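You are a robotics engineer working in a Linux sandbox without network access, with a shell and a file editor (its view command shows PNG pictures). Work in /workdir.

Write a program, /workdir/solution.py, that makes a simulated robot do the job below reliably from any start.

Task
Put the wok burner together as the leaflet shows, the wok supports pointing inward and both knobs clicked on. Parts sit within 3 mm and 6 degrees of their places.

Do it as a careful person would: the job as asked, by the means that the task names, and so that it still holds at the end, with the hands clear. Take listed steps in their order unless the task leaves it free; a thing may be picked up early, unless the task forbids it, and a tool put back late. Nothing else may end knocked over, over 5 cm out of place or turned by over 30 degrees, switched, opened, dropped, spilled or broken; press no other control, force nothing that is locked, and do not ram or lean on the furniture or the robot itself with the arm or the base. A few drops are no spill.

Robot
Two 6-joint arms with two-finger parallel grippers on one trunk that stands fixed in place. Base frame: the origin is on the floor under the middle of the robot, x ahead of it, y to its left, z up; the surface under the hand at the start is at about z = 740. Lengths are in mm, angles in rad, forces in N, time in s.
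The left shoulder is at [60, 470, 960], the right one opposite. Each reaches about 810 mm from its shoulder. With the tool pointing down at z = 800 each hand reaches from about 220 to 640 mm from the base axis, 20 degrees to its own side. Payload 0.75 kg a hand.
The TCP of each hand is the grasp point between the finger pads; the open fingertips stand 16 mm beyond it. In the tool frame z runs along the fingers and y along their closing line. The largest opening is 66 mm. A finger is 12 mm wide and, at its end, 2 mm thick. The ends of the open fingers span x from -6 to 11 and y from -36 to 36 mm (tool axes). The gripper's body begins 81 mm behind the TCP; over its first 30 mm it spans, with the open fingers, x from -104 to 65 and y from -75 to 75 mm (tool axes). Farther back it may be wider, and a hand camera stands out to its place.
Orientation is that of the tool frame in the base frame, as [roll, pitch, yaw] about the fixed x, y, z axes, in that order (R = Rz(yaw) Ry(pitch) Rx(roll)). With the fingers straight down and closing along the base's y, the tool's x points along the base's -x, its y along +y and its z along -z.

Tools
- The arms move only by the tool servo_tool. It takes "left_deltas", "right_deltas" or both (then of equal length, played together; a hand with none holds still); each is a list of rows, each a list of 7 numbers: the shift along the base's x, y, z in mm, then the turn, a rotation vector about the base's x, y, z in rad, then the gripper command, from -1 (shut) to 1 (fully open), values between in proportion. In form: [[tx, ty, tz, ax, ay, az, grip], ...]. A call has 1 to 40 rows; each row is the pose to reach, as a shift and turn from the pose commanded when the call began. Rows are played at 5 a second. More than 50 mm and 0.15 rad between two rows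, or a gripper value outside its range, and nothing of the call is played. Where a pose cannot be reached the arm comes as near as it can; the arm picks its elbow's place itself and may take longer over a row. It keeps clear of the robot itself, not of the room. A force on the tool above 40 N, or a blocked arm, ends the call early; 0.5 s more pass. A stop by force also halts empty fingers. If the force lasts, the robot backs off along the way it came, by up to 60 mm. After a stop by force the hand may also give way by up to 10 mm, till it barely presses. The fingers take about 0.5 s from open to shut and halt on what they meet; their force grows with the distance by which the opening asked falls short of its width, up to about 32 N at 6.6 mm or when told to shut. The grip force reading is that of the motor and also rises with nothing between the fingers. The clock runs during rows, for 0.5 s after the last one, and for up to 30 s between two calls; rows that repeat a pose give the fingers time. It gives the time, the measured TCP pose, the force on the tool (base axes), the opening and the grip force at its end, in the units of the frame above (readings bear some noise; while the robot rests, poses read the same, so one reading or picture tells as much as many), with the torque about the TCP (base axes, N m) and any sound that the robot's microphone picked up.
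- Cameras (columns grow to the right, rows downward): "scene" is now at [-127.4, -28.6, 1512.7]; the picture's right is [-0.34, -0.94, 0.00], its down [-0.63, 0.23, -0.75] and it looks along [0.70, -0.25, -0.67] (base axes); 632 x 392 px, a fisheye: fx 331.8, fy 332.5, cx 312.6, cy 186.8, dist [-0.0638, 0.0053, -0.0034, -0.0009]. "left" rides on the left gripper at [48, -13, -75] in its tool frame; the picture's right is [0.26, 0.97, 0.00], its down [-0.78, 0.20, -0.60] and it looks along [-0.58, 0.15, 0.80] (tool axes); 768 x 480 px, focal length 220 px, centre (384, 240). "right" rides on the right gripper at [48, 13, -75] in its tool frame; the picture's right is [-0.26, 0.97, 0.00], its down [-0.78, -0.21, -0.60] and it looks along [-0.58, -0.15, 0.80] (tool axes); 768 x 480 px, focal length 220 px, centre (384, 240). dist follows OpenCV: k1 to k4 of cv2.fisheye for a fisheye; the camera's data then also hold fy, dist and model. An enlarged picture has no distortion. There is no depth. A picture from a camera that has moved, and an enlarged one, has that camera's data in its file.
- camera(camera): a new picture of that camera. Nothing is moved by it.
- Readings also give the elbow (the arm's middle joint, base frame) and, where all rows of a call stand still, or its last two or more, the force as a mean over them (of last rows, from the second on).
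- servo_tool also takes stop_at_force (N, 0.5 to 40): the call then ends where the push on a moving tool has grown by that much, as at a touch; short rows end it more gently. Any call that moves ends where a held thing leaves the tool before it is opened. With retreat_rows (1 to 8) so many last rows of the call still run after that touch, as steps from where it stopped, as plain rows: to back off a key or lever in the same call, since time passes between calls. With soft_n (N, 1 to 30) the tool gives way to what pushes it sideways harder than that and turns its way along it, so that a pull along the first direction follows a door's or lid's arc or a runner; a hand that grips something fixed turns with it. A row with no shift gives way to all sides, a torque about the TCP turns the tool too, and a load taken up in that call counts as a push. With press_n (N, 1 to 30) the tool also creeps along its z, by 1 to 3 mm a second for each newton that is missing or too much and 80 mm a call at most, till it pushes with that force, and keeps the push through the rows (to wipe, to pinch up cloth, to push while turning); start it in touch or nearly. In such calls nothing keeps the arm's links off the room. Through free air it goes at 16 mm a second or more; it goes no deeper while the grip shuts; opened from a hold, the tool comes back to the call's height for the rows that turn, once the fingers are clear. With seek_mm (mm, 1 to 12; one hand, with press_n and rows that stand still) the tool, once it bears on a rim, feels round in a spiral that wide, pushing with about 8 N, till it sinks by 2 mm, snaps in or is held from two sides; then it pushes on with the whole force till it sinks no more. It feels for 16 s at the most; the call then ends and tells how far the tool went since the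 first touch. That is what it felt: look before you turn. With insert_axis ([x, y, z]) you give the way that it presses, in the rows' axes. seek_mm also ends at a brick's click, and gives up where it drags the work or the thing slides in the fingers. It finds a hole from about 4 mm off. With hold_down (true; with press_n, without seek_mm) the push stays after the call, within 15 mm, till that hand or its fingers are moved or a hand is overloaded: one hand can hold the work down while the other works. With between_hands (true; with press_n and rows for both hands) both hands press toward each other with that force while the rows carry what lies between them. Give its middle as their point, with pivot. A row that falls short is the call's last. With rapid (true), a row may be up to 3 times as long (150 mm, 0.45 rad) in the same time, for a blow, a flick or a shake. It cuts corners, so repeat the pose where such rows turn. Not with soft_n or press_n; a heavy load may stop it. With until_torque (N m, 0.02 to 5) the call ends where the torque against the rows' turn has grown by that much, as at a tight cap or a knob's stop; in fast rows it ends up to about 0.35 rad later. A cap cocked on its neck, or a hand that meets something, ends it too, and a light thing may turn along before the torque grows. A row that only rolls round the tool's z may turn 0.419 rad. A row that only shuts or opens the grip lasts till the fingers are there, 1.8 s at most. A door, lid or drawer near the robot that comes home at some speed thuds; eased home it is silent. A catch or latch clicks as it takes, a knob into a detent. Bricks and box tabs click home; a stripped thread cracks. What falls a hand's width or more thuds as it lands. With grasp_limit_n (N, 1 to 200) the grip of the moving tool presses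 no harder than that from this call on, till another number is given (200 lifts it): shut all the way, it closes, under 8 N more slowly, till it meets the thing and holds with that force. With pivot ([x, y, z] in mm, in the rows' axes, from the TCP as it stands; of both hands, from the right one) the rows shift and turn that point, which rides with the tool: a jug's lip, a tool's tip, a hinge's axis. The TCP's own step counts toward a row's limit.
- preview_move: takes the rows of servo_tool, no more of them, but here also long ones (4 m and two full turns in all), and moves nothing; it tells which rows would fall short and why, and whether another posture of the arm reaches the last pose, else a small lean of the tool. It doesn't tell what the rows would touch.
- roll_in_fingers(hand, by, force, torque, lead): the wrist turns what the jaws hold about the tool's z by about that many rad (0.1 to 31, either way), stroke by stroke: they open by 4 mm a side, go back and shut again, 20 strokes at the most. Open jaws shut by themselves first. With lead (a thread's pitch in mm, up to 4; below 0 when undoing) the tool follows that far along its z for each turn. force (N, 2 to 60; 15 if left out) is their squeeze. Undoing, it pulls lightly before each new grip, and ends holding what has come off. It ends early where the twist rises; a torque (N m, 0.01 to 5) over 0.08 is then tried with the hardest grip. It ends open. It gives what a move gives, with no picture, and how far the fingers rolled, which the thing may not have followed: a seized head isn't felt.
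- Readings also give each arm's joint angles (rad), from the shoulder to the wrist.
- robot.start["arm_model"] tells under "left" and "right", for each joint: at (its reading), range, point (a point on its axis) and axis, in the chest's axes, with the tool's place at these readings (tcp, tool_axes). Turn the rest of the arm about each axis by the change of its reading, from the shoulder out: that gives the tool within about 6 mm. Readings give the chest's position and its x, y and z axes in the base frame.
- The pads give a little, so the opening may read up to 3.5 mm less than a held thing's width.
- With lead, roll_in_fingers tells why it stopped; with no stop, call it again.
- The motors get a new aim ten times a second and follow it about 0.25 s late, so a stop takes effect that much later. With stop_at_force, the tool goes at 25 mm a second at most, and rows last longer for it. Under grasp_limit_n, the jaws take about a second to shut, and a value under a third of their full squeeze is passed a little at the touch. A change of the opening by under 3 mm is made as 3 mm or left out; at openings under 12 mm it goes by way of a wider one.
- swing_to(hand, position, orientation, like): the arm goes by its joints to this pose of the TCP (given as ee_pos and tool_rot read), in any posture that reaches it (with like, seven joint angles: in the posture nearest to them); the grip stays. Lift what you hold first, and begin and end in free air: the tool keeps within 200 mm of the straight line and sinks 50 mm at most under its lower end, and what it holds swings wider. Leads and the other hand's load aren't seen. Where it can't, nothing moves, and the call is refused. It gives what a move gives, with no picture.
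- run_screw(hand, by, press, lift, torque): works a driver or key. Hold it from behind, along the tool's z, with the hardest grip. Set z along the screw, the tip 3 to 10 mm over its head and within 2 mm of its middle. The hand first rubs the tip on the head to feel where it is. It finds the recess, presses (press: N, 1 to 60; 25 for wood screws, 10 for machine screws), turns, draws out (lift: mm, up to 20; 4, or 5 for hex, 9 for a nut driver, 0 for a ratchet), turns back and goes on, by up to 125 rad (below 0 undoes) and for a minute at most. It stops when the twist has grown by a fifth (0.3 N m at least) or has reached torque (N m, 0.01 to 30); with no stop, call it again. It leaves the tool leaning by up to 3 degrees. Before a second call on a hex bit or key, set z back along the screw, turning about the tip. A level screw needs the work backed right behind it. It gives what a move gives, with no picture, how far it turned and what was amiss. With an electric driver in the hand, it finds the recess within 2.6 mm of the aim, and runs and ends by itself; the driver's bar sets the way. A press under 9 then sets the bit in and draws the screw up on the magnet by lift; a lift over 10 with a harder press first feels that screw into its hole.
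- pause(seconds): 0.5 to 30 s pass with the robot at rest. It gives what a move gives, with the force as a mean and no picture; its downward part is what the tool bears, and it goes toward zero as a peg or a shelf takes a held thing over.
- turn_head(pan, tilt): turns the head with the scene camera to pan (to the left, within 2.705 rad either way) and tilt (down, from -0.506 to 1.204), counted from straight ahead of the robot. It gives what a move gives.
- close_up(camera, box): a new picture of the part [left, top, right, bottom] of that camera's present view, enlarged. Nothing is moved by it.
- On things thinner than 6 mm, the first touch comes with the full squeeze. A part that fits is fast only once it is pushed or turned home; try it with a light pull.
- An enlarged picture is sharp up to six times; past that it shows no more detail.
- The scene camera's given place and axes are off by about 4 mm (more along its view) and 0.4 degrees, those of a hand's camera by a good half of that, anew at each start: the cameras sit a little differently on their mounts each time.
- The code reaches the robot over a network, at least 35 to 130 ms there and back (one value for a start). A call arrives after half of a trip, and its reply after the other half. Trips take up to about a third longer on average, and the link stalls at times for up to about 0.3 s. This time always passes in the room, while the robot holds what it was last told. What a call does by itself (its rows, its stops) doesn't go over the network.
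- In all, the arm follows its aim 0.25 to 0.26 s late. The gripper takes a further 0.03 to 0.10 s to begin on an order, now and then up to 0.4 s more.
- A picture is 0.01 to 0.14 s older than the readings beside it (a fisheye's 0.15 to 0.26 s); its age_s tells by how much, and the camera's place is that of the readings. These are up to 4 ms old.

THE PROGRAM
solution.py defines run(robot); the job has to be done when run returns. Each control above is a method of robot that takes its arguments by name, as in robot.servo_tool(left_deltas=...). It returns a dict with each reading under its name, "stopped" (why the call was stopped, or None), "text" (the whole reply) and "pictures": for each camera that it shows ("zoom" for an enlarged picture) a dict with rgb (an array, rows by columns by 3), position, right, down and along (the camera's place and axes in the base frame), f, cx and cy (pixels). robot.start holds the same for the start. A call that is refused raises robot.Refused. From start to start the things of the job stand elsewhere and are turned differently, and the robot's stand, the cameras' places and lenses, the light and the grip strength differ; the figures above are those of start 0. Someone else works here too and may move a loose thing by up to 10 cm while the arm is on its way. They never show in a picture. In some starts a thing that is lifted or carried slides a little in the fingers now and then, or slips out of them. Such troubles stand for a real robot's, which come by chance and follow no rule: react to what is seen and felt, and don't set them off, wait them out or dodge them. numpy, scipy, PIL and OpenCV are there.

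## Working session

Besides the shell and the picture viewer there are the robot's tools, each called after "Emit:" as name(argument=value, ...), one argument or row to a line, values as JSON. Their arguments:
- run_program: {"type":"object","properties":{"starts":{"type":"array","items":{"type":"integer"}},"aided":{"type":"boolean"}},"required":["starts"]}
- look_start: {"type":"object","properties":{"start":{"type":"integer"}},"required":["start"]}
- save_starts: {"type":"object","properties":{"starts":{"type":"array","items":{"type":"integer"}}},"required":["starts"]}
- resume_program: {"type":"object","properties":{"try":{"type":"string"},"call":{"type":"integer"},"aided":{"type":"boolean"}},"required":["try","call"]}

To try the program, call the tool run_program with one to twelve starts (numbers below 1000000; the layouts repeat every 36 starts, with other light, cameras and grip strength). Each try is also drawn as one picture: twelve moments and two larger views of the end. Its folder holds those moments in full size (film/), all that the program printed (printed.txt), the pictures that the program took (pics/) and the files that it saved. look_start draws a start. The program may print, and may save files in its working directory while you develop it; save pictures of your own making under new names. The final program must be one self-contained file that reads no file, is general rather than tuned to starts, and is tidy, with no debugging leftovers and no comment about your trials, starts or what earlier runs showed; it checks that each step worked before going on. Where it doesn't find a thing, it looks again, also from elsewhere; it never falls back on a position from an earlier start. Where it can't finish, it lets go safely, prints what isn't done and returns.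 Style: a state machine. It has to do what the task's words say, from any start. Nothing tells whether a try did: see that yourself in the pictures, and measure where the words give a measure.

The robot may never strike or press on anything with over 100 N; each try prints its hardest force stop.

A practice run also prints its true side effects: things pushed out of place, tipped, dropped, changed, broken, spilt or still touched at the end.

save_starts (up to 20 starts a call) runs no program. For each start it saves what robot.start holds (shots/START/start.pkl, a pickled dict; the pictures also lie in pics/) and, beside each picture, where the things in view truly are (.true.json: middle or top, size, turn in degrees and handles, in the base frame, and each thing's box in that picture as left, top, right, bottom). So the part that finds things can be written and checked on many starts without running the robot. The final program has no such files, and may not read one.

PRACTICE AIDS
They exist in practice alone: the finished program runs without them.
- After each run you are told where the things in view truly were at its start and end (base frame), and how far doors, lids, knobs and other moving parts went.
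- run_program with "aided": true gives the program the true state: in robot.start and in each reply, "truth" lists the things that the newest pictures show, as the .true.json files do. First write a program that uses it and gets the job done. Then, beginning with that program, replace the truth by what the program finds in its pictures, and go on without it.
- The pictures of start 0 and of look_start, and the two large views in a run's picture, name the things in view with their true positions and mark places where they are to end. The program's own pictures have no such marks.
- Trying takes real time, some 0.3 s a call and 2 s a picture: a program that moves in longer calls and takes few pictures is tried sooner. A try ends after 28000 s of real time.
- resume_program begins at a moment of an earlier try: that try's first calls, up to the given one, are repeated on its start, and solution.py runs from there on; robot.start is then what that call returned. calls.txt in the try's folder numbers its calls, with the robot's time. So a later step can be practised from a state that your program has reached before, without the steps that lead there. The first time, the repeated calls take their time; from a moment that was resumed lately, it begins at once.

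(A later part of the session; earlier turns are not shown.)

```bash
cd /workdir && cat src/e_arm.py
```

```text
# ---------------------------------------------------------------- the arms

SIDES = ("left", "right")

# How far a joint trails its command (rad): by its own weight, by friction, and by friction under that weight.
SAG = np.array([0, 19.5, 7.0, 0, 0, 0]) * 1e-3
FRICTION = np.array([3.0, 8.0, 6.5, 2.5, 4.5, 3.0]) * 1e-3
DRAG = np.array([0, 10.0, 1.5, 0, 0, 0]) * 1e-3
STIFFNESS = np.array([40, 120, 250, 15, 37, 8]) * 1e3            # N mm per rad
LEEWAY = np.array([150, 35, 100, 150, 120, 150]) * 1e-3          # rad to keep from the joints' limits
MISREADING = np.array([15, 15, 18, 40, 35, 45]) * 1e-3           # rad by which the joints may be read wrong


def spin(angle, axis):
    """Rotation matrices about x, y or z (axis 0, 1 or 2) for an array of angles."""
    i, j = (axis + 1) % 3, (axis + 2) % 3
    R = np.zeros(np.shape(angle) + (3, 3))
    R[..., axis, axis] = 1
    R[..., i, i] = R[..., j, j] = np.cos(angle)
    R[..., j, i] = np.sin(angle)
    R[..., i, j] = -R[..., j, i]
    return R


def tool_turn(heading, lean, slant=0.0):
    """Fingers down, leaning toward the heading; the camera looks that way from behind them."""
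    return spin(heading, 2) @ spin(slant, 0) @ spin(math.pi - np.asarray(lean), 1)


class Chain:
    """An arm's geometry. Joints: waist, shoulder, elbow, forearm roll, wrist bend, tool roll."""

    def __init__(self, start, side):
        model = start["arm_model"][side]
        points = np.array(model["point"]) + start["chest position"]
        upper = points[3] - points[1]
        self.shoulder = points[1]
        self.upper, self.fore = norm(upper), norm(points[5] - points[3])
        self.hand = norm(np.array(model["tcp"]) + start["chest position"] - points[5])
        self.crook = angle_between(upper, UP) - model["at"][1]
        self.limits = np.array(model["range"])[[0, 1, 3, 4, 5, 6]]

    def _links(self, q):
        waist = spin(q[0], 2)
        elbow = self.shoulder + waist @ spin(q[1] + self.crook, 1)[:, 2] * self.upper
        fore = waist @ spin(q[1] + q[2], 1)
        wrist = elbow + fore[:, 2] * self.fore
        rolled = fore @ spin(q[3], 2)
        R = rolled @ spin(q[4], 1) @ spin(q[5], 2)
        axes = np.array([UP, waist[:, 1], waist[:, 1], fore[:, 2], rolled[:, 1], R[:, 2]])
        pivots = np.array([self.shoulder, self.shoulder, elbow, wrist, wrist, wrist])
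        return pose(wrist + R[:, 2] * self.hand, R), axes, pivots

    def forward(self, q):
        return self._links(q)[0]

    def jacobian(self, q, point):
        """The shift of a point that rides with the tool, and its turn, for each joint."""
        _, axes, pivots = self._links(q)
        return np.vstack([np.cross(axes, point - pivots).T, axes.T])

    def load(self, q):
        """The share of the arm's own weight that bears on each joint."""
        _, shoulder, elbow, roll, bend, _ = np.moveaxis(q, -1, 0)
        fore = np.sin(shoulder + elbow) * (1 + 0.25 * np.cos(bend)) + 0.25 * np.cos(shoulder + elbow) * np.sin(bend) * np.cos(roll)
        return np.multiply.outer(np.sin(shoulder + self.crook), [0, 1, 0, 0, 0, 0]) + np.multiply.outer(fore, [0, 0.6, 1, 0, 0, 0])

    def inverse(self, T):
        """Joints for one pose or many, and the millimetres of reach that are left."""
        R = T[..., :3, :3]
        x, y, z = np.moveaxis(T[..., :3, 3] - R[..., 2] * self.hand - self.shoulder, -1, 0)
        wanted = np.sqrt(x * x + y * y + z * z)
        far = np.clip(wanted, 40, self.upper + self.fore - 2)
        rise = np.arctan2(np.hypot(x, y), z)
        upper = rise - np.arccos((far ** 2 + self.upper ** 2 - self.fore ** 2) / (2 * far * self.upper))
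        fore = rise + np.arccos((far ** 2 + self.fore ** 2 - self.upper ** 2) / (2 * far * self.fore))
        waist, shoulder = np.arctan2(y, x), upper - self.crook
        W = np.swapaxes(spin(waist, 2) @ spin(fore, 1), -1, -2) @ R
        q = [waist, shoulder, fore - shoulder, np.arctan2(W[..., 1, 2], W[..., 0, 2]),
             np.arccos(np.clip(W[..., 2, 2], -1, 1)), np.arctan2(W[..., 2, 1], -W[..., 2, 0])]
        return np.stack(q, -1), self.upper + self.fore - wanted


class Blocked(Exception):
    """A move ended early, or far from its aim."""


class Arm:
    """Moves one arm by its joints, leading each by its lag, and keeps track of how its readings err."""

    def __init__(self, robot, side):
        self.robot, self.side = robot, side
        self.chain = Chain(robot.start, side)
        self.heard = ""
        self.note(robot.start)
        self.command = self.joints
        self.opening = 66.0                           # as commanded
        self.way = np.zeros(6)                        # the sense in which each joint moved last
        self.burden = 0.0, np.zeros(3)                # the weight that it bears, and where (tool axes)
        self.trim = np.zeros(6)                       # lag beyond the usual, with this burden
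        self.errors = np.zeros(6)                     # true minus read joint angles
        self.doubt = np.diag(MISREADING ** 2)         # their covariance
        self.shunned = []                             # postures in which it was blocked
        self.home = pose((260, self.chain.shoulder[1] * 1.02, 1040), tool_turn(0, 10 * DEG))
        self.parked = False

    def note(self, reply):
        turn = Rotation.from_euler("xyz", reply[self.side + "_tool_rot"]).as_matrix()
        self.read = pose(reply[self.side + "_ee_pos"], turn)
        self.gap = reply[self.side + "_finger_gap"]
        self.force = np.array(reply[self.side + "_force"])
        self.flipped = reply[self.side + "_joint angles"][5] < 0
        self.heard += reply["text"]

    @property
    def joints(self):
        return self.chain.inverse(self.read)[0]

    @property
    def tool(self):
        """Where the tool is believed to be."""
        return self.chain.forward(self.joints + self.errors)

    def solve(self, T):
        return self.chain.inverse(T)[0] - self.errors

    def strain(self, T):
        """A cost that grows near the end of the reach, a joint's limit or a straight wrist."""
        q, spare = self.chain.inverse(T)
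        q -= self.errors
        room = (np.minimum(q - self.chain.limits[:, 0], self.chain.limits[:, 1] - q) / LEEWAY).min(-1)
        bend = q[..., 4]
        cost = (3 * ramp(spare, 45, 10) ** 2 + 3 * ramp(bend, 0.65, 0.25) ** 2 + 3 * ramp(room, 3.3, 1) ** 2
                + 0.25 * q[..., 3] ** 2 + 0.12 * q[..., 5] ** 2)
        for posture in self.shunned:
            cost = cost + 5 * (np.abs(q - posture).max(-1) < 0.2)
        return np.where((spare > 5) & (bend > 0.25) & (room > 1) & (np.abs(q[..., 3]) < 1.9), cost, np.inf)

    def overload(self, T, weight):
        """A cost that grows as the shoulder nears the most that it can lift."""
        reach = np.linalg.norm(T[..., :2, 3] - self.chain.shoulder[:2], axis=-1)
        load = self.chain.load(self.chain.inverse(T)[0])[..., 1] + weight * reach / 3000
        return 12 * np.maximum((load - 1.72) / 0.18, 0) ** 3

    def bear(self, weight, point=np.zeros(3)):
        self.burden, self.trim = (weight, point), np.zeros(6)

    def lag(self, q, way):
        load, (weight, point) = self.chain.load(q), self.burden
        droop = self.chain.jacobian(q, apply(self.chain.forward(q), point))[2] * weight / STIFFNESS
        return way * (FRICTION + DRAG * np.abs(load)) - SAG * load + droop + self.trim

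    def swing(self, T):
        """Swings through free air to a pose as read, after which the commanded pose is known."""
        angles = Rotation.from_matrix(T[:3, :3]).as_euler("xyz")
        q = self.chain.inverse(T)[0]
        self.note(self.robot.swing_to(hand=self.side, position=T[:3, 3].tolist(), orientation=angles.tolist(),
                                      like=np.insert(q, 2, 0).tolist()))
        self.command, self.way = q, np.zeros(6)

    def swing_home(self):
        self.swing(self.home)
        self.parked = True

    def retreat(self):
        """Rises clear of whatever has stopped it. Short of its aim it knows its command only roughly, till it swings."""
        self.shunned.append(self.joints)
        grip = float(np.clip(self.opening / 33 - 1, -1, 1))
        self.note(self.robot.servo_tool(**{self.side + "_deltas": [[0, 0, 8 * k, 0, 0, 0, grip] for k in range(1, 9)]}))
        try:
            self.swing(shifted(self.read, UP * 20) if not self.flipped else self.home)
        except self.robot.Refused:
            self.swing(self.home)

    def rows_between(self, a, b):
        """Joint positions after a, up to b, no farther apart than two rows may be."""
        A, B = self.chain.forward(a), self.chain.forward(b)
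        if norm(B[:3, 3] - A[:3, 3]) < 48 and norm(rotvec(B @ inv(A))) < 0.145:
            return [b]
        return self.rows_between(a, (a + b) / 2) + self.rows_between((a + b) / 2, b)

    def play(self, commands):
        """Plays joint commands, one a row."""
        grip = float(np.clip(self.opening / 33 - 1, -1, 1))
        path = [q for a, b in zip([self.command, *commands], commands) for q in self.rows_between(a, b)]
        self.parked = False
        while path:
            origin, rows = self.chain.forward(self.command), []
            while path and len(rows) < 40 and (not rows or norm(rows[-1][3:6]) < 2.4):
                self.command = path.pop(0)
                T = self.chain.forward(self.command)
                rows.append([*(T[:3, 3] - origin[:3, 3]).tolist(), *rotvec(T @ inv(origin)).tolist(), grip])
            reply = self.robot.servo_tool(**{self.side + "_deltas": rows})
            self.note(reply)
            trace_reply(self, reply)  # dev
            if "commanded pose is now the measured one" in reply["text"]:
                self.command, self.way = self.joints, np.zeros(6)
            if reply["stopped"] or "out of reach" in reply["text"]:
                raise Blocked(reply["stopped"] or "out of reach")

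    def track(self, aims):
        """Leads the joints through the aims, and tells by how much they fell short of the last."""
        start = reached = self.joints
        command, commands = self.command, []
        for aim in aims:
            moving = np.abs(aim - reached) > 0.0005
            self.way = np.where(moving, np.sign(aim - reached), self.way)
            reached = np.where(moving, aim, reached)
            command = np.where(reached != start, reached + self.lag(reached, self.way), command)
            commands.append(command)
        self.play(commands)
        log_move(self, start, reached, len(aims))  # dev
        return reached - self.joints

    def follow(self, corners, speed=40.0):
        """Goes through the given joint positions at about speed millimetres a row, easing off and in."""
        corners = [self.joints, *corners]
        dense = [corners[0]]
        for a, b in zip(corners, corners[1:]):
            count = int(np.abs(b - a).max() / 0.03) + 1
            dense += [a + (b - a) * (k + 1) / count for k in range(count)]
        poses = [self.chain.forward(q) for q in dense]
        steps = [max(norm(B[:3, 3] - A[:3, 3]), 330 * norm(rotvec(B @ inv(A))), 130 * np.abs(b - a).max())
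                 for A, B, a, b in zip(poses, poses[1:], dense, dense[1:])]
        length = np.cumsum([0, *steps])
        for count in itertools.count(1):
            paces = np.minimum(1, 0.3 * np.minimum(np.arange(count, 0, -1), np.arange(1, count + 1)))
            if paces.sum() * speed >= length[-1]:
                break
        marks = np.cumsum(paces) / paces.sum() * length[-1]
        self.track(np.array([np.interp(marks, length, column) for column in np.array(dense).T]).T)
        if norm(self.read[:3, 3] - poses[-1][:3, 3]) > 20 or self.flipped:
            raise Blocked("fell short")

    def line(self, start, end):
        """Joint positions along a straight move of the tool. Where the wrist would straighten, it stays as it is."""
        turn, shift = rotvec(end @ inv(start)), end[:3, 3] - start[:3, 3]
        count = int(max(norm(shift) / 8, norm(turn) / 0.04)) + 1
        path, stiff = [self.solve(start)], False
        for share in (np.arange(count) + 1) / count:
            q = self.solve(twist(start[:3, 3], shift * share, turn * share) @ start)
            stiff = stiff or q[4] < min(0.2, path[-1][4])
            path.append(np.clip(np.r_[q[:3], path[-1][3:]] if stiff else q, *(self.chain.limits + [0.02, -0.02]).T))
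        return path

    def glide(self, goal, speed=10.0):
        self.follow(self.line(self.tool, goal), speed)

    def nudge(self, goal, pace=2.0, free=False):
        """A short, slow move. One through free air also shows how much the joints lag."""
        start, aim = self.joints, self.solve(goal)
        count = int(norm(goal[:3, 3] - self.tool[:3, 3]) / pace) + 1
        short = self.track([start + (aim - start) * (k + 1) / count for k in range(count)])
        if free:
            self.trim = self.trim + 0.3 * np.clip(short, -0.012, 0.012)

    def push(self, force, point, rows=4):
        """Adds a force (N, base axes) at a point to what the tool exerts."""
        step = self.chain.jacobian(self.joints + self.errors, point)[:3].T @ force / STIFFNESS
        self.play([self.command + step * (k + 1) / rows for k in range(rows)])

    def fingers(self, opening, rows=3):
        self.opening = opening
        self.play([self.command] * rows)
```

```bash
cd /workdir && cat src/g_plan.py
```

```text
# ---------------------------------------------------------------- planning

HEADINGS = np.arange(72) * 5 * DEG
LEANS = np.arange(-20, 61, 5) * DEG
PINCH = np.array([2.5, 0.0, 7.0])       # about where the pads touch a part, in tool axes
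HOVER = 45.0                            # how high above a grip the hand first looks
TABLE_EDGE = -208.0                     # seen from the frame


def gripper_points(opening):
    """Points on the skin of the fingers, the gripper's body and the camera, in tool axes."""
    points = []
    for z in (16, 11, 6, 0, -7, -15, -24, -34, -45, -56, -68):
        share = min((16 - z) / 61, 1.0)
        back, front, thick = -2 - 12 * share, 9.5 + 13 * share + 9 * (z < -40), 2 + 22 * share
        points += [(x, side * (opening / 2 + y), z) for side in (-1, 1) for y in (0, thick / 2, thick)
                   for x in np.linspace(back, front, 3)]
    points += [(x, y, -78) for x in (-18, 0, 18) for y in np.linspace(-75, 75, 11)]
    points += [(x, y, z) for x, z in ((35, -68), (53, -68), (60, -78), (66, -95), (66, -125)) for y in np.linspace(-36, 36, 5)]
    points += [(x, y, -90) for x in np.linspace(-104, -30, 6) for y in np.linspace(-40, 40, 5)]
    points += [(x, y, z) for x, y in ((-112, -40), (-112, 40), (0, -75), (0, 75)) for z in (-115, -150)]
    points += [(x, y, z) for x in (-45, 45) for y in (-45, 45) for z in (-190, -240)]
    return np.array(points)


class Relief:
    """The heights of the table and of what stands on it."""

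    def __init__(self, things, cell=2.0, corner=(60, -800), size=(940, 1500), margins=(2, 6, 10)):
        self.cell, self.corner = cell, np.array(corner, float)
        heights = np.full((int(size[0] / cell), int(size[1] / cell)), TABLE, np.float32)
        for thing in things:
            reach = max(thing.kind.radius, thing.kind.height) + 10
            low, high = self.cells(thing.pose[:2, 3] + [[-reach], [reach]], heights.shape)
            patch = heights[low[0]:high[0], low[1]:high[1]]
            patch[:] = np.maximum(patch, self.tops(thing, tuple(low), tuple(high)))
        discs = [cv2.getStructuringElement(cv2.MORPH_ELLIPSE, (2 * int(m / cell) + 1,) * 2) for m in margins]
        self.layers = [cv2.dilate(heights, disc) for disc in discs]

    def cells(self, places, shape):
        return np.clip(np.rint((places - self.corner) / self.cell).astype(int), 0, np.array(shape) - 1)

    def tops(self, thing, low, high):
        key = thing.pose.tobytes(), self.cell, low, high
        if thing.drawn[0] != key:
            xy = np.moveaxis(np.mgrid[low[0]:high[0], low[1]:high[1]], 0, -1) * self.cell + self.corner
            eye, back = thing.pose[:3, 3] + UP * 1e5, inv(thing.pose)
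            feet = np.c_[xy.reshape(-1, 2), np.full(xy.size // 2, TABLE)]
            hits = np.minimum(thing.kind.shape.first_hit(apply(back, eye), apply(back, feet)), 1)
            thing.drawn = key, (eye[2] + hits * (TABLE - eye[2])).reshape(xy.shape[:2])
        return thing.drawn[1]

    def headroom(self, points):
        """For each margin, how far the lowest of each row of points stays above everything."""
        i, j = np.moveaxis(self.cells(points[..., :2], self.layers[0].shape), -1, 0)
        return [(points[..., 2] - layer[i, j]).min(-1) for layer in self.layers]


def spread_points(poses, points):
    return points @ np.swapaxes(poses[..., :3, :3], -1, -2) + poses[..., None, :3, 3]


@functools.lru_cache(maxsize=None)
def grasps(kind):
    """Tool poses in the part's frame, a row for each lean, hold and side and a column for each heading, and their costs."""
    rows, costs = [], []
    for (height, pad), side, lean in itertools.product(kind.holds, (-1, 1) if kind.wall else (0,), LEANS):
        G = np.tile(np.eye(4), (len(HEADINGS), 1, 1))
        G[:, :3, :3] = tool_turn(HEADINGS, lean, -side * kind.slant)
        G[:, :3, 3] = spin(HEADINGS, 2)[..., 1] * side * kind.wall + UP * height - G[:, :3, :3] @ [PINCH[0], 0, pad]
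        rows.append(G)
        costs.append(((lean - 10 * DEG) / (28 * DEG)) ** 2 + 0.8 * (pad > kind.holds[0][1]))
    G, cost = np.array(rows), np.tile(np.array(costs)[:, None], len(HEADINGS))
    if kind.turns:
        own = Relief([Thing(kind, upright(0, 0, TABLE))], 0.5, (-100, -100), (200, 200), (0.5, 3))
        touch, near = own.headroom(spread_points(G, gripper_points(kind.width + 5)) + UP * TABLE)
        cost = np.where(touch > 0.5, cost + 0.9 * (near < 0.5), np.inf)
    return G, cost


def toil(arm, poses, relief, opening):
    """The cost of having the tool at each pose, and of getting there from above."""
    cost = np.maximum(arm.strain(poses), arm.strain(shifted(poses, UP * 50)))
    fine = np.isfinite(cost)
    touch, near, wide = relief.headroom(spread_points(poses[fine], gripper_points(opening)))
    cost[fine] += np.where(touch > 2, 1.5 * (near < 2) + 0.5 * (wide < 2), np.inf)
    return cost


def openings(kind):
    """How wide the fingers are to take the part, and to let it go."""
    return (kind.width + 12,) * 2 if kind.wall else (kind.width + 20, kind.width + 7)


def taking_costs(arm, kind, T, relief):
    G, cost = grasps(kind)
    return cost + toil(arm, T @ G, relief, openings(kind)[0]) + arm.overload(T @ G, kind.weight)


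def putting_costs(arm, kind, T, relief):
    """For each grasp, the least cost of putting the part at T in any turn that looks the same."""
    poses = T @ grasps(kind)[0]
    cost = toil(arm, poses, relief, openings(kind)[1]) + 0.25 * arm.overload(poses, kind.weight)
    repeats = kind.turns or len(HEADINGS)
    return np.tile(cost.reshape(len(cost), repeats, -1).min(1), repeats)


@dataclasses.dataclass
class Plan:
    cost: float
    grasp: np.ndarray             # the tool's pose in the part's frame
    arm: Arm
    part: Thing
    seat: int = None              # where the part goes: onto this seat, or else
    spot: np.ndarray = None       # to this pose on the table, to be taken anew
    landing: np.ndarray = None    # the pose into which it tips from there, if it is being stood up


def cheapest(kind, costs):
    index = np.unravel_index(costs.argmin(), costs.shape)
    return float(costs[index]), grasps(kind)[0][index]


def direct_plans(arms, part, seats, relief):
    kind, plans = part.kind, []
    for arm in arms:
        taking = taking_costs(arm, kind, part.pose, relief)
        for number, seat in seats.items():
            plans.append(Plan(*cheapest(kind, taking + putting_costs(arm, kind, seat, relief)), arm, part, number))
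    return plans


def free_spots(frame, relief, room, inset):
    """Places on the table with so much room round them and so far from its edge, the nearest to the robot's middle first."""
    spots = np.array([frame.pose @ pose((x, y, 0)) for x in np.arange(TABLE_EDGE + inset, 141, 20) for y in range(-420, 421, 20)])
    bare = cv2.distanceTransform((relief.layers[0] < TABLE + 0.5).astype(np.uint8), cv2.DIST_L2, 5) * relief.cell
    rooms = bare[tuple(relief.cells(spots[:, :2, 3], bare.shape).T)]
    return sorted(spots[rooms >= min(room, rooms.max() - 10)], key=lambda T: math.hypot(T[0, 3] - 250, T[1, 3]))


def some_of(items, count):
    """Up to count of the items: most of the first ones, and few of the last."""
    return [items[k] for k in np.unique((np.linspace(0, 1, count) ** 3 * len(items)).astype(int)) if k < len(items)]


def crowding(kind, spot, relief):
    """For each heading of a part at a spot, the cost of its standing near other things."""
    poses = np.tile(spot, (len(HEADINGS), 1, 1))
    poses[:, :3, :3] = spot[:3, :3] @ spin(HEADINGS, 2)
    _, near, wide = relief.headroom(spread_points(poses, kind.shape.edges[::3, :3]))
    return np.where(near > -1, 2.0 * (wide < -1), np.inf)


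def relay_plan(arms, part, seats, frame, relief):
    """The best way to set the part down where, and so turned that, a hand can then bring it to a seat."""
    kind, (G, own) = part.kind, grasps(part.kind)
    taking = [taking_costs(arm, kind, part.pose, relief) for arm in arms]
    seating = [own + np.min([putting_costs(arm, kind, S, relief) for S in seats.values()], 0) for arm in arms]
    best, foot = Plan(np.inf, G[0, 0], arms[0], part), kind.wall or 16
    spots = [(spot, crowding(kind, spot, relief)) for spot in free_spots(frame, relief, foot + 12, min(foot + 12, 60))]
    for spot, crowded in some_of([pair for pair in spots if np.isfinite(pair[1]).any()], 60):
        there = [taking_costs(arm, kind, spot, relief) - np.minimum(own, 99) for arm in arms]
        for k in np.flatnonzero(np.isfinite(crowded)):
            turned = [np.roll(cost, -k, axis=1) for cost in there]
            onward = crowded[k] + min((a + b).min() for a, b in zip(turned, seating))
            for arm, a, b in zip(arms, taking, turned):
                cost, grasp = cheapest(kind, a + (b if kind.turns else b.min(1, keepdims=True)))
                if cost + onward < best.cost:
                    best = Plan(cost + onward, grasp, arm, part, spot=spot @ upright(0, 0, 0, HEADINGS[k]))
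    return best


@functools.lru_cache(maxsize=None)
def odd_grasps(kind):
    """Fingertip grasps for a part that lies askew: a row for each heading and end, a column for each lean all round."""
    ends = (49,) if kind is HEAD else (kind.holds[-1][0] - 1, 9)
    G = np.tile(np.eye(4), (len(kind.axes) * len(ends), len(HEADINGS), 1, 1))
    for row, (heading, height) in zip(G, itertools.product(kind.axes, ends)):
        row[:, :3, :3] = tool_turn(heading * DEG, HEADINGS)
        row[:, :3, 3] = UP * height - row[:, :3, :3] @ [PINCH[0], 0, 10]
    x, y, z = np.moveaxis(spread_points(np.linalg.inv(G), kind.shape.edges[:, :3]), -1, 0)
    share = np.minimum((16 - z) / 61, 1)
    beside = np.maximum(np.maximum(-0.8 - 12.7 * share - x, x - 8.6 - 13.1 * share), z - 16)
    swept = (np.abs(y) > kind.width / 2 + 1) & (np.abs(y) < openings(kind)[0] / 2 + 3 + 22 * share)
    room = np.where(swept | (z < -60), beside, 10).min(-1)
    beyond = np.abs(G[..., 2, 3] + 16 * G[..., 2, 2] - kind.height / 2) > kind.height / 2 - 4
    return G, np.where(room > 1, 3 * ramp(room, 5, 1) + 3 * beyond, np.inf)


def odd_costs(arm, kind, poses, relief):
    """For each pose of the part, the cost of each odd grasp. The fingers have to close level."""
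    G, costs = odd_grasps(kind)[0], []
    for batch in np.array_split(poses, len(poses) // 24 + 1):
        tools = batch[:, None, None] @ G
        lean = np.arctan2(-tools[..., 2, 0], -tools[..., 2, 2])
        level = (np.abs(tools[..., 2, 1]) < 0.06) & (lean > -38 * DEG) & (lean < 57 * DEG)
        costs.append(np.full(level.shape, np.inf))
        costs[-1][level] = (toil(arm, tools[level], relief, openings(kind)[0]) + arm.overload(tools[level], kind.weight)
                            + ((lean[level] - 8 * DEG) / (30 * DEG)) ** 2)
    return np.concatenate(costs)


def righting_plan(arms, part, frame, relief):
    """The first of at most three moves that stand a fallen part up. Each may leave it to tip the last bit by itself."""
    kind, (G, own) = part.kind, odd_grasps(part.kind)
    spots = some_of(free_spots(frame, relief, kind.radius + 40, 70), 16)
    places = np.array([spot @ upright(0, 0, 0, yaw) @ rest for rest in kind.rests for spot in spots for yaw in HEADINGS[::4]])
    slacks = np.arange(-1, 2) if kind is HEAD else np.arange(-5, 6)
    there = [odd_costs(arm, kind, shifted(places, UP * 5), relief) for arm in arms]
    left = np.where(places[:, 2, 2] > 0.98, np.linalg.norm(places[:, :3, 3] - part.middle, axis=1) / 400, np.inf)
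    for _ in range(3):
        putting = [cost + left[:, None, None] for cost in there]
        onward = [np.array([np.roll(cost.min(0), -k, 1) + own + 0.08 * k * k + 4 for k in slacks]) for cost in putting]
        left = np.min([left] + [(cost + after.min(0)).min((1, 2)) for cost, after in zip(there, onward)], 0)
    count = kind.turns or len(HEADINGS)
    spins = np.array([upright(0, 0, 0, k * 2 * math.pi / count) for k in range(count)])
    totals = np.array([odd_costs(arm, kind, part.pose @ spins, relief)[:, None] + after for arm, after in zip(arms, onward)])
    a, turn, slack, row, lean = np.unravel_index(totals.argmin(), totals.shape)
    last = (lean + slacks[slack]) % len(HEADINGS)
    landing, grasp = places[putting[a][:, row, last].argmin()], spins[turn] @ G[row, lean]
    spot = landing @ G[row, last] @ inv(grasp)
    return Plan(float(totals.min()), grasp, arms[a], part, None, shifted(spot, UP * (TABLE - kind.heights(spot)[0])),
                landing @ inv(spins[turn]))


def easiest_turn(arm, kind, T, grasp, relief, count):
    """Of count turns of the part at T, the one in which the hand best lets it go, and its cost."""
    options = np.array([T @ upright(0, 0, 0, k * 2 * math.pi / count) for k in range(count)])
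    costs = toil(arm, options @ grasp, relief, openings(kind)[1])
    return options[costs.argmin()], float(costs.min())


def route(arm, goal, relief, points):
    """Joint positions that lead up, and those that lead across and down to the goal, with the points (tool axes) kept clear."""
    start, best = arm.tool, None
    for height in TABLE + np.array([60, 100, 130, 160, 190, 220, 260, 300, 340]):
        up, down = (arm.line(T, shifted(T, UP * max(height - T[2, 3], 0))) for T in (start, goal))
        a, b = up[-1], down[-1]
        for tucked in (0.0, 0.25, 0.5):
            via = np.minimum((a + b) / 2 + tucked * np.array([0, -1, 1, 0, 0, 0]), arm.chain.limits[:, 1] - 0.1)
            shares = np.linspace(0, 1, int(np.abs(b - a).max() / 0.03) + 3)[:, None]
            path = np.vstack([a + (via - a) * shares, via + (b - via) * shares])
            poses = np.array([arm.chain.forward(q + arm.errors) for q in path])
            room = relief.headroom(spread_points(poses, points))[2].min()
            if best is None or room > best[0] + 3:
                best = room, (up, [via] + down[::-1])
            if room > 14:
                return best[1]
    trace("route room", best[0])  # dev
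    return best[1]
```

```bash
cd /workdir && sed -n 1,330p src/i_task.py
```

```text
# ---------------------------------------------------------------- the job

EASY = 4.5                                  # a plan that costs less needs no second grip
FIXED = spread(0.05, 0.05, 0.02, 0.02)
FINGERTIP = np.array([4.0, 0.0, 16.0])


def seats_of(kind, frame, head=None):
    """Where the parts of a kind belong, in order of their numbers."""
    if head is None:
        head = frame @ upright(0, 0, RAIL_TOP + 3, math.pi / 2)
    if kind is LARGE_CAP:
        return [head @ pose(UP * PIN_FOOT)]
    if kind is SMALL_CAP:
        return [head @ upright(0, 0, PIN_FOOT, k * math.pi / 3) @ pose((PIN_CIRCLE, 0, 0)) for k in range(6)]
    if kind is SUPPORT:
        return [frame @ upright(0, 0, PEG_FOOT, k * math.pi / 2) @ upright(POST, POST, 0, math.pi / 4) for k in range(4)]
    if kind in KNOBS:
        return [frame @ pose((STEM_X, STEM_Y if kind is RED_KNOB else -STEM_Y, KNOB_FOOT))]
    return [head if kind is HEAD else frame @ pose(UP * RAIL_TOP)]


def misfit(kind, seat, T):
    """How a part at T misses its seat: aside (mm), above (mm), by tilt and by turn (rad)."""
    D = inv(seat) @ T
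    turn = wrap(yaw_of(D), 2 * math.pi / kind.turns) if kind.turns else 0.0
    return norm(D[:2, 3]), D[2, 3], angle_between(D[:3, 2], UP), abs(turn)


def aligned(kind, seat, T):
    """The seat, turned as nearly like T as the part's symmetry allows."""
    yaw = yaw_of(inv(seat) @ T)
    return seat @ upright(0, 0, 0, yaw - (wrap(yaw, 2 * math.pi / kind.turns) if kind.turns else 0.0))


def turned_from(kind, A, B):
    """By what angle a part at B is turned from one at A, as far as its symmetry lets that be seen."""
    return max(misfit(kind, A, B)[2:])


class Builder:
    """The state machine: each state is a method that returns the next one."""

    def __init__(self, robot):
        self.robot = robot
        self.arms = [Arm(robot, side) for side in SIDES]
        self.cameras = {arm: HandCamera(arm) for arm in self.arms}
        self.scene = Scene(robot)
        self.plan = None
        self.grasp = None                 # the tool's pose in the frame of the part that it holds
        self.misses = 0                   # how often the part in hand has failed to go on
        self.setbacks = 0                 # since a part last went on

    # ------------------------------------------------------------ shorthands

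    @property
    def arm(self):
        return self.plan.arm

    @property
    def camera(self):
        return self.cameras[self.plan.arm]

    @property
    def part(self):
        return self.plan.part

    @property
    def kind(self):
        return self.plan.part.kind

    @property
    def held(self):
        """Where the part is that is being put on."""
        return self.part.pose if self.grasp is None else self.arm.tool @ inv(self.grasp)

    @property
    def seat(self):
        """The pose at which that part is to end."""
        return aligned(self.kind, self.seats(self.kind)[self.plan.seat], self.held)

    def seats(self, kind):
        heads = self.scene.seated(HEAD) if kind in CAPS else []
        return seats_of(kind, self.scene.frame.pose, *(head.pose for head in heads))

    def free_seats(self, kind):
        taken = {part.seat for part in self.scene.seated(kind)}
        return {number: seat for number, seat in enumerate(self.seats(kind)) if number not in taken}

    def relief(self, without=None):
        return Relief([thing for thing in self.scene.things if thing is not without])

    def screens(self, thing, *without):
        """What may hide part of a thing."""
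        return [other.body for other in (self.scene.frame, *self.scene.parts) if other not in (thing, *without)
                and norm(other.middle - thing.middle) < other.kind.radius + thing.kind.radius + 60]

    def seating_plans(self, kind, parts):
        """The best direct plan for the seat that is hardest to reach and, if that is hard, plans with a second grip."""
        seats, reliefs = self.free_seats(kind), {part: self.relief(part) for part in parts}
        direct = sorted((plan for part in parts for plan in direct_plans(self.arms, part, seats, reliefs[part])),
                        key=lambda plan: -plan.cost)
        bests = {plan.seat: plan for plan in direct}.values()
        easy = [plan for plan in bests if plan.cost < EASY]
        if easy:
            return [max(easy, key=lambda plan: plan.cost)]
        relays = [relay_plan(self.arms, part, seats, self.scene.frame, reliefs[part]) for part in parts]
        return [*bests, *(dataclasses.replace(plan, cost=plan.cost + 2 + self.setbacks) for plan in relays)]

    # ------------------------------------------------------------ motions

    def travel(self, arm, goal):
        for other in self.arms:
            if other is not arm:
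                self.park(other)
        points = gripper_points(max(arm.opening, arm.gap))
        if self.grasp is None:
            up, across = route(arm, goal, self.relief(), points)
            arm.follow(up + across, 36.0)
            return
        points = np.vstack([points, apply(inv(self.grasp), self.kind.shape.edges[::4, :3])])
        for leg in route(arm, goal, self.relief(self.part), points):      # a load may keep the arm from rising
            arm.follow(leg, 26.0)

    def park(self, arm):
        if not arm.parked:
            up, across = route(arm, arm.home, self.relief(), gripper_points(arm.gap))
            arm.follow(up + across)
            arm.swing_home()

    def way_out(self, tool):
        """The direction from a grip back along the surface that is gripped."""
        return unit(UP - tool[:3, 1] * tool[2, 1]) if self.kind.slant else UP

    def let_go(self):
        arm = self.arm
        arm.fingers(max(openings(self.kind)[1], arm.gap + 7))
        arm.bear(0.0)
        self.grasp = None
        arm.glide(shifted(arm.tool, self.way_out(arm.tool) * HOVER))

    # ------------------------------------------------------------ checks

    def pinches(self):
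        """Whether the fingers are about as far apart as the part is wide."""
        return max(self.kind.width - 7, 0.7) < self.arm.gap < self.kind.width + 4

    def check_hold(self, view):
        """Measures anew how the part lies in the fingers; false if it is no longer there."""
        screens = [thing.body for thing in self.scene.things if thing.seat is not None or thing is self.scene.frame]
        grasp, quality = self.camera.measure(view, self.kind, self.grasp, screens)
        change = self.grasp @ inv(grasp)  # dev
        trace("  hold", quality, "gap", self.arm.gap, change[:3, 3], np.degrees(rotvec(change)))  # dev
        if quality > 0.4:
            self.grasp = grasp
        show("hold", view, [(self.kind.shape, self.held)] + ([t.body for t in self.scene.seated(HEAD)] if self.kind in CAPS else [self.scene.frame.body]), [self.camera.fingers] + screens)  # dev
        return self.pinches()

    def look_at_assembly(self, view, span=0.0):
        """Brings the arm's errors, and the head's pose if caps go on, up to date."""
        camera, frame = self.camera, self.scene.frame
        held = [(self.kind.shape, self.held)]
        quality = camera.locate(view, frame, FIXED, self.screens(frame, self.part) + held, span)
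        if self.kind in CAPS:
            head = self.scene.seated(HEAD)[0]
            yaws = np.arange(-28, 29, 4) * DEG if span else (0,)
            trace("  frame", quality)  # dev
            quality = camera.locate(view, head, spread(0.4, 0.2, 0.4, 4), self.screens(head, self.part, frame) + held,
                                    min(span, 3), yaws)
            for cap in self.scene.seated(LARGE_CAP) + self.scene.seated(SMALL_CAP):
                cap.pose = self.seats(cap.kind)[cap.seat]
            trace("  head", (inv(frame.pose) @ head.pose)[:3, 3], np.degrees(rotvec(inv(frame.pose) @ head.pose)))  # dev
        trace("  assembly", quality, self.arm.errors * 1e3)  # dev
        return quality

    def sight(self):
        """Looks at the held part and its seat in one picture; false if the part is gone."""
        kind = self.kind
        view = self.camera.take(np.vstack([Thing(kind, self.held).bounds(8), Thing(kind, self.seat).bounds(20)]))
        if not self.look_at_assembly(view):
            self.look_at_assembly(self.camera.take(), 12)
        return self.check_hold(view)

    # ------------------------------------------------------------ states: finding things

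    def begin(self):
        for arm in self.arms:
            arm.swing_home()
        for pan, tilt in ((-0.1, 0.88), (0.25, 0.8), (-0.45, 0.8)):
            self.robot.turn_head(pan=pan, tilt=tilt)
            if self.scene.find_frame():
                self.scene.survey()
                return self.calibrate
        return self.finish

    def calibrate(self):
        """Each hand looks at the frame from two sides, to learn how its readings err."""
        frame = self.scene.frame
        for arm, camera in self.cameras.items():
            away = frame.middle - arm.chain.shoulder
            heading, far = math.atan2(away[1], away[0]), norm(away[:2])
            for swerve in (-0.4, 0.4):
                place = arm.chain.shoulder + spin(heading, 2)[:, 0] * min(far - 90, 590)
                self.travel(arm, pose((*place[:2], TABLE + 190), tool_turn(heading + swerve, 15 * DEG)))
                if swerve < 0:
                    camera.adjust(frame.middle)
                view = camera.take()
                camera.locate(view, frame, FIXED, self.screens(frame), 48, np.arange(-9, 10, 3) * DEG)
                quality = camera.locate(view, frame, FIXED, self.screens(frame))
                trace("calibrate", arm.side, quality, arm.errors * 1e3, (camera.mount - camera.given)[:3, 3])  # dev
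                show("calibrate", view, [frame.body], [camera.fingers])  # dev
        return self.look_around

    def survey(self):
        for arm in self.arms:
            self.park(arm)
        self.scene.survey()
        return self.look_around

    def look_around(self):
        """Looks with the hands' cameras for the parts that the scene camera has not shown."""
        for (x, y), arm in itertools.product(((300, 300), (540, 380), (480, 100), (200, 80)), self.arms):
            if not any(self.scene.missing(kind) for kind in STEPS):
                break
            place = np.array([x, math.copysign(y, arm.chain.shoulder[1]), TABLE + 230])
            heading = 0.6 * math.atan2(place[1] - arm.chain.shoulder[1], x - arm.chain.shoulder[0])
            self.travel(arm, pose(place, tool_turn(heading, -5 * DEG)))
            camera = self.cameras[arm]
            view = camera.take()
            camera.locate(view, self.scene.frame, FIXED, self.screens(self.scene.frame), 12)
            self.scene.take_stock(view, [camera.fingers])
            trace("look around", arm.side, place, [k.name for k in STEPS if self.scene.missing(k)])  # dev
            show("around", view, [thing.body for thing in self.scene.parts + [self.scene.frame]], [camera.fingers])  # dev
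        return self.choose

    def take_stock(self):
        """With the hands out of the way, makes sure that nothing has been moved."""
        for arm in self.arms:
            self.park(arm)
        return self.choose if self.scene.unchanged() else self.survey

    def choose(self):
        """Plans the next step of the leaflet."""
        kind = next((kind for kind in STEPS if self.free_seats(kind)), None)
        if kind is None or self.setbacks > 8:
            return self.finish
        loose = self.scene.loose(kind)
        fallen = [part for part in loose if not part.stands]
        plans = [righting_plan(self.arms, part, self.scene.frame, self.relief(part)) for part in fallen[:1]]
        if not any(np.isfinite(plan.cost) for plan in plans):
            plans = self.seating_plans(kind, [part for part in loose if part.stands])
        plan = min(plans, key=lambda plan: plan.cost, default=None)
        if plan is None or not np.isfinite(plan.cost):
            trace("NO PLAN", kind.name)  # dev
            self.setbacks += 3
            return self.survey
        self.plan = plan
        trace("==", kind.name, plan.arm.side, plan.part.pose[:2, 3], "seat", plan.seat, "spot", None if plan.spot is None else plan.spot[:2, 3], "lean", math.degrees(angle_between(-plan.grasp[:3, 2], UP)), "cost", plan.cost)  # dev
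        return self.approach

    # ------------------------------------------------------------ states: fetching a part

    def approach(self):
        """Brings the hand over the part, and makes sure that the part lies as it was believed to."""
        arm, camera, part, kind = self.arm, self.camera, self.part, self.kind
        goal = part.pose @ self.plan.grasp
        arm.opening = openings(kind)[0]
        self.travel(arm, shifted(goal, self.way_out(goal) * HOVER))
        view, believed = camera.take(part.bounds(28)), part.pose
        looseness = spread(3, 0.2, 0.1, 5) if part.stands else spread(4, 1, 3, 10)
        if kind.tumbles and kind.heights(believed)[0] < TABLE + 5:
            screens, covariance = [camera.fingers, *self.screens(part)], spread(5, 3, 1.5, 5)
            same = settle(view, kind, scan(view, kind.shape, [believed], 20, 2.5)[0], screens, covariance)
            other = recognise(view, kind, part.middle, 20, kind.rests, screens, covariance)
            trace("recognise", same.quality, other.quality, other.thing.pose[2, :3], turned_from(kind, believed, other.thing.pose) / DEG)  # dev
            if other.quality > max(0.55, same.quality + 0.04) and turned_from(kind, believed, other.thing.pose) > 12 * DEG:
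                show("other", view, [other.thing.body], [camera.fingers])  # dev
                part.pose = other.thing.pose
                self.setbacks += 0.5
                return self.choose
        quality = camera.locate(view, part, looseness, self.screens(part), 20, (-0.12, 0, 0.12) if kind.turns else (0,), 0.5)
        trace("look", quality, (part.pose - believed)[:3, 3], (arm.tool - part.pose @ self.plan.grasp)[:3, 3], arm.errors * 1e3)  # dev
        show("look", view, [part.body], [camera.fingers])  # dev
        return self.descend if quality else self.lose_part

    def descend(self):
        """Comes down to just above the part, looks again, and goes on till the fingers are round it."""
        arm, camera, part = self.arm, self.camera, self.part
        goal = part.pose @ self.plan.grasp
        way_out = self.way_out(goal)
        arm.glide(shifted(goal, way_out * min(part.kind.heights(part.pose)[1] + 22 - goal[2, 3], HOVER)))
        view = camera.take(part.bounds(8))
        before = part.pose  # dev
        quality = camera.locate(view, part, spread(0.3, 0.2, 0.1, 0.5) if part.stands else spread(0.5, 0.5, 1, 2), self.screens(part))
        trace("look", quality, (part.pose - before)[:3, 3], (arm.tool - part.pose @ self.plan.grasp)[:3, 3], arm.errors * 1e3)  # dev
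        show("look", view, [part.body], [camera.fingers])  # dev
        if not quality:
            arm.glide(shifted(arm.tool, UP * 20))
            return self.lose_part
        goal = part.pose @ self.plan.grasp
        arm.glide(shifted(goal, way_out * 2))
        for _ in range(3):
            if norm(apply(arm.tool, PINCH) - apply(goal, PINCH)) < (1.8 if part.stands else 1.2):
                break
            arm.nudge(goal, free=True)
        trace("at grasp", (inv(goal) @ arm.tool)[:3, 3])  # dev
        return self.grip

    def grip(self):
        arm, part, kind = self.arm, self.part, self.kind
        arm.fingers(0)
        if not self.pinches():
            return self.drop_out
        self.grasp = inv(part.pose) @ arm.tool
        self.grasp = self.grasp @ pose((0, apply(inv(self.grasp), apply(self.plan.grasp, PINCH))[1], 0))
        arm.bear(kind.weight, apply(inv(self.grasp), UP * kind.height / 2))
        self.misses = 0
        for hand in self.arms:
            hand.heard = ""
        arm.glide(shifted(arm.tool, UP * 18), 6.0)
        if self.held[2, 3] < part.pose[2, 3] + 5:
            return self.give_back
        arm.glide(shifted(arm.tool, UP * 14))
        if not self.check_hold(self.camera.take(Thing(kind, self.held).bounds(10))):
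            return self.drop_out
        return self.carry if self.plan.seat is not None else self.set_down

    def give_back(self):
```

```bash
cd /workdir && sed -n 330,600p src/i_task.py
```

```text
    def give_back(self):
        """The arm cannot lift the part from here."""
        trace("GIVE BACK")  # dev
        self.arm.shunned.append(self.arm.joints)
        self.arm.nudge(shifted(self.part.pose, -UP * 2) @ self.grasp, 4.0)
        self.let_go()
        self.setbacks += 1
        return self.choose

    def drop_out(self):
        """The fingers do not hold the part."""
        trace("DROP OUT gap", self.arm.gap)  # dev
        self.let_go()
        return self.lose_part

    def lose_part(self):
        """The part is not where it was believed to be."""
        trace("LOST")  # dev
        self.scene.parts.remove(self.part)
        self.scene.fallen.add(self.kind)
        self.setbacks += 1
        return self.survey

    def put_aside(self):
        """Finds a place on the table for a part that will not go on as it is held."""
        relief, here = self.relief(self.part), self.held[:3, 3]
        spots = free_spots(self.scene.frame, relief, self.kind.radius + 20, self.kind.wall + 40)
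        options = [easiest_turn(self.arm, self.kind, spot, self.grasp, relief, 36) for spot in some_of(spots, 60)]
        self.plan.seat = self.plan.landing = None
        self.plan.spot = min(options, key=lambda option: option[1] + norm(option[0][:3, 3] - here) / 200)[0]
        self.setbacks += 2
        trace("PUT ASIDE", self.plan.spot[:2, 3])  # dev
        return self.set_down

    def set_down(self):
        arm, kind, spot = self.arm, self.kind, self.plan.spot
        if not kind.turns and self.plan.landing is None:
            turned, cost = easiest_turn(arm, kind, spot, self.grasp, self.relief(self.part), 72)
            spot = turned if np.isfinite(cost) else spot
        self.travel(arm, shifted(spot, UP * 25) @ self.grasp)
        if not self.check_hold(self.camera.take(Thing(kind, self.held).bounds(10))):
            return self.drop_out
        arm.glide(shifted(spot, UP * 8) @ self.grasp, 8.0)
        arm.nudge(shifted(spot, UP * -3) @ self.grasp)
        trace("set down", (inv(spot) @ self.held)[:3, 3])  # dev
        self.part.pose = spot if self.plan.landing is None else self.plan.landing
        self.setbacks += 0.5
        self.let_go()
        return self.take_stock

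    # ------------------------------------------------------------ states: putting it on

    def carry(self):
        arm, kind = self.arm, self.kind
        seat, relief = self.seats(kind)[self.plan.seat], self.relief(self.part)
        target, cost = easiest_turn(arm, kind, seat, self.grasp, relief, kind.turns or 72)
        if not np.isfinite(cost) and not self.has_slipped():
            target, cost = easiest_turn(arm, kind, seat, self.plan.grasp, relief, kind.turns or 72)
        trace("carry cost", cost)  # dev
        if not np.isfinite(cost):
            return self.put_aside
        self.travel(arm, shifted(target, UP * (kind.entry + 18)) @ self.grasp)
        view = self.camera.take()
        self.look_at_assembly(view, 12)
        show("wide", view, [self.scene.frame.body], [self.camera.fingers, (kind.shape, self.held)] + self.screens(self.scene.frame, self.part))  # dev
        return self.line_up

    def has_slipped(self):
        """Whether the part lies in the fingers much unlike it was meant to."""
        meant = self.plan.grasp
        return norm(apply(self.grasp, PINCH) - apply(meant, PINCH)) > 6 or angle_between(self.grasp[2, :3], meant[2, :3]) > 8 * DEG

    def line_up(self):
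        """Brings the part right over its seat, by eye."""
        arm, kind = self.arm, self.kind
        for _ in range(6):
            if not self.sight():
                return self.drop_out
            aside, height, tilt, turn = misfit(kind, self.seat, self.held)
            trace("line up", (inv(self.seat) @ self.held)[:3, 3], "tilt", tilt / DEG, "turn", turn / DEG)  # dev
            if self.has_slipped() and np.isinf(toil(arm, (self.seat @ self.grasp)[None], self.relief(self.part), arm.gap + 5)[0]):
                return self.put_aside
            if aside < 1.7 and height < kind.entry + 7 and max(tilt, turn) < 2 * DEG:
                break
            arm.nudge(self.seat @ pose(UP * (kind.entry + 4)) @ self.grasp, 3.0, height > kind.entry + 1)
        return self.lower

    def lower(self):
        """Lowers the part in short steps, so that it bears only lightly on whatever stops it."""
        arm, kind, seat = self.arm, self.kind, self.seat
        spiral = 0.7 * math.sqrt(max(self.misses - 1, 0)) * spin(2.4 * self.misses, 2)[:, 0]
        floor = 2.0 if kind in KNOBS else -3.0
        height, stalls = kind.entry, 0
        while height > floor + 4.5 and stalls < 2:
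            aim = max(height - (7 if height > kind.entry - 10 else 12), floor)
            arm.nudge(seat @ pose(spiral + UP * aim) @ self.grasp)
            now = misfit(kind, seat, self.held)[1]
            trace("lower", aim, (inv(seat) @ self.held)[:3, 3])  # dev
            height, stalls = min(now, height), 0 if now < height - 2.5 else stalls + 1
        if not self.sight():
            return self.drop_out
        aside, height, tilt, _ = misfit(kind, self.seat, self.held)
        trace("lowered", (inv(self.seat) @ self.held)[:3, 3], "tilt", tilt / DEG)  # dev
        if height < kind.entry - 6.5 and aside < 2.5:
            return {SMALL_CAP: self.true_up, RING: self.centre}.get(kind, self.release)
        self.misses += 1
        arm.glide(shifted(arm.tool, UP * (kind.entry + 6 - height)), 4.0)
        if self.misses < 8:
            return self.line_up
        arm.shunned.append(arm.joints)
        return self.put_aside

    def true_up(self):
        """The head turns easily on its spigot. The cap in hand serves as a handle to turn it back."""
        place = min(seats_of(SMALL_CAP, self.scene.frame.pose), key=lambda seat: norm(seat[:3, 3] - self.seat[:3, 3]))
        along = unit(np.cross(UP, place[:3, 3] - self.scene.frame.pose[:3, 3]))
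        for excess in (0.4, 1.4, 2.4, 3.4):
            off = along @ (place[:3, 3] - self.seat[:3, 3])
            if abs(off) < 1.5:
                break
            self.arm.nudge(shifted(self.seat, along * (off + math.copysign(excess, off))) @ self.grasp)
            self.sight()
            trace("true up", off, along @ (place[:3, 3] - self.seat[:3, 3]))  # dev
        return self.release

    def centre(self):
        """The ring has play between its stops, and is slid to their middle."""
        for _ in range(4):
            if misfit(RING, self.seat, self.held)[0] < 1.1:
                break
            self.arm.nudge(self.seat @ self.grasp)
            if not self.sight():
                return self.drop_out
            trace("centre", (inv(self.seat) @ self.held)[:3, 3])  # dev
        return self.release

    def release(self):
        self.part.pose = self.seat
        self.plan.grasp = self.grasp
        self.let_go()
        return self.inspect

    def revisit(self):
        """Brings the hand that gets there most easily over the part that has just been put on."""
        kind, part, relief = self.kind, self.part, self.relief(self.part)
        plans = [Plan(*cheapest(kind, taking_costs(arm, kind, part.pose, relief)), arm, part, self.plan.seat) for arm in self.arms]
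        self.plan = min(plans, key=lambda plan: plan.cost)
        self.arm.opening = openings(kind)[0]
        self.travel(self.arm, shifted(part.pose @ self.plan.grasp, UP * HOVER))
        self.look_at_assembly(self.camera.take(), 12)
        return self.inspect

    def inspect(self):
        """Makes sure that the part sits as it should."""
        part, camera = self.part, self.camera
        self.look_at_assembly(camera.take())
        view = camera.take(part.bounds(12))
        self.look_at_assembly(view)
        part.pose, screens = self.seat, [camera.fingers, *self.screens(part)]
        log_fit("placed", view, [part.body], screens, pivot=part.middle)  # dev
        match = fit(view, [part.body], part.middle, spread(1, 2, 1.5, 4), (4, 2.5, 1.2, 0.8), screens)
        if match.quality < 0.4:
            starts = [pose(UP * z) for z in np.arange(0, part.kind.entry + 4, 4)]
            match = search(view, [part.body], part.middle, spread(2, 2, 4, 4), starts, screens)
        part.pose = match.motion @ part.pose
        aside, height, tilt, turn = misfit(part.kind, self.seat, part.pose)
        trace("placed", match.quality, (inv(self.seat) @ part.pose)[:3, 3], np.degrees(rotvec(inv(self.seat) @ part.pose)))  # dev
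        show("placed", view, [part.body], screens)  # dev
        if match.quality < 0.3:
            return self.lose_part
        if aside < 2.7 and height < 5 and max(tilt, turn) < 4 * DEG:
            return self.press if part.kind in KNOBS and not self.snapped else self.tick_off
        trace("NOT SEATED")  # dev
        self.setbacks += 2
        return self.approach if self.setbacks < 8 else self.finish

    def press(self):
        """Pushes a knob home with the shut fingers, harder and harder till it snaps."""
        arm, top = self.arm, apply(self.seat, UP * self.kind.height)
        arm.fingers(0)
        for _ in range(2):
            arm.nudge(shifted(arm.tool, top + UP * 5 - apply(arm.tool, FINGERTIP)), 4.0, free=True)
            arm.nudge(shifted(arm.tool, top + UP * 5 - apply(arm.tool, FINGERTIP)), free=True)
            arm.nudge(shifted(arm.tool, top - apply(arm.tool, FINGERTIP)))
            touching = arm.command
            for _ in range(10):
                if self.snapped or norm(arm.force) > 33:
                    break
                arm.push(-UP * (4 if norm(arm.force) < 25 else 2.5), top)
                trace("push", apply(arm.tool, FINGERTIP) - top, arm.force)  # dev
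            arm.play([touching])
            arm.glide(shifted(arm.tool, UP * 35))
            if self.snapped:
                return self.tick_off
            self.look_at_assembly(self.camera.take())
        arm.shunned.append(arm.joints)
        self.setbacks += 3
        return self.revisit if self.setbacks < 8 else self.finish

    @property
    def snapped(self):
        return any(sound in arm.heard for arm in self.arms for sound in ("snap", "click"))

    def tick_off(self):
        self.part.seat = self.plan.seat
        self.setbacks = 0
        return self.take_stock if any(self.free_seats(kind) for kind in STEPS) else self.finish

    # ------------------------------------------------------------ states: trouble and the end

    def back_off(self):
        """After a move that was cut short: up and away, and then on with what was being done."""
        self.setbacks += 1
        if self.setbacks > 15:
            return None
        for arm in self.arms:
            if arm.parked:
                arm.swing_home()          # a stop resets the commanded poses of both arms
        holding = self.grasp is not None and self.pinches()
        if holding and self.setbacks > 10:
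            return self.abandon
        if holding and norm((self.held - self.part.pose)[:2, 3]) < 20:
            return self.give_back
        for arm in self.arms:
            if not arm.parked:
                arm.retreat()
        if holding:
            return self.carry if self.plan.seat is not None and self.setbacks < 5 else self.put_aside
        if self.grasp is not None:
            return self.drop_out
        if self.plan and self.part in self.scene.loose() and self.kind.heights(self.part.pose)[0] > TABLE + 10:
            return self.revisit if self.setbacks < 10 else self.finish
        return self.survey if self.scene.frame else self.finish

    def abandon(self):
        """Sets the part down on whatever is under it."""
        drop = self.relief(self.part).headroom(apply(self.held, self.kind.shape.edges[:, :3]))[0]
        with contextlib.suppress(Blocked):
            self.arm.glide(shifted(self.arm.tool, -UP * drop), 8.0)
        self.let_go()
        return self.finish

    def finish(self):
        for arm in self.arms:
            self.park(arm)
        return None

    def report(self):
        for kind in STEPS:
            missing = kind.count - len(self.scene.seated(kind))
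            if missing:
                print(f"not done: {missing} x {kind.name}")


def run(robot):
    builder = Builder(robot)
    state = builder.begin
    while state:
        try:
            state = state()
        except (Blocked, robot.Refused) as why:
            trace("BLOCKED", state.__name__, str(why))  # dev
            state = builder.back_off
    builder.report()
    flush_logs()  # dev
```

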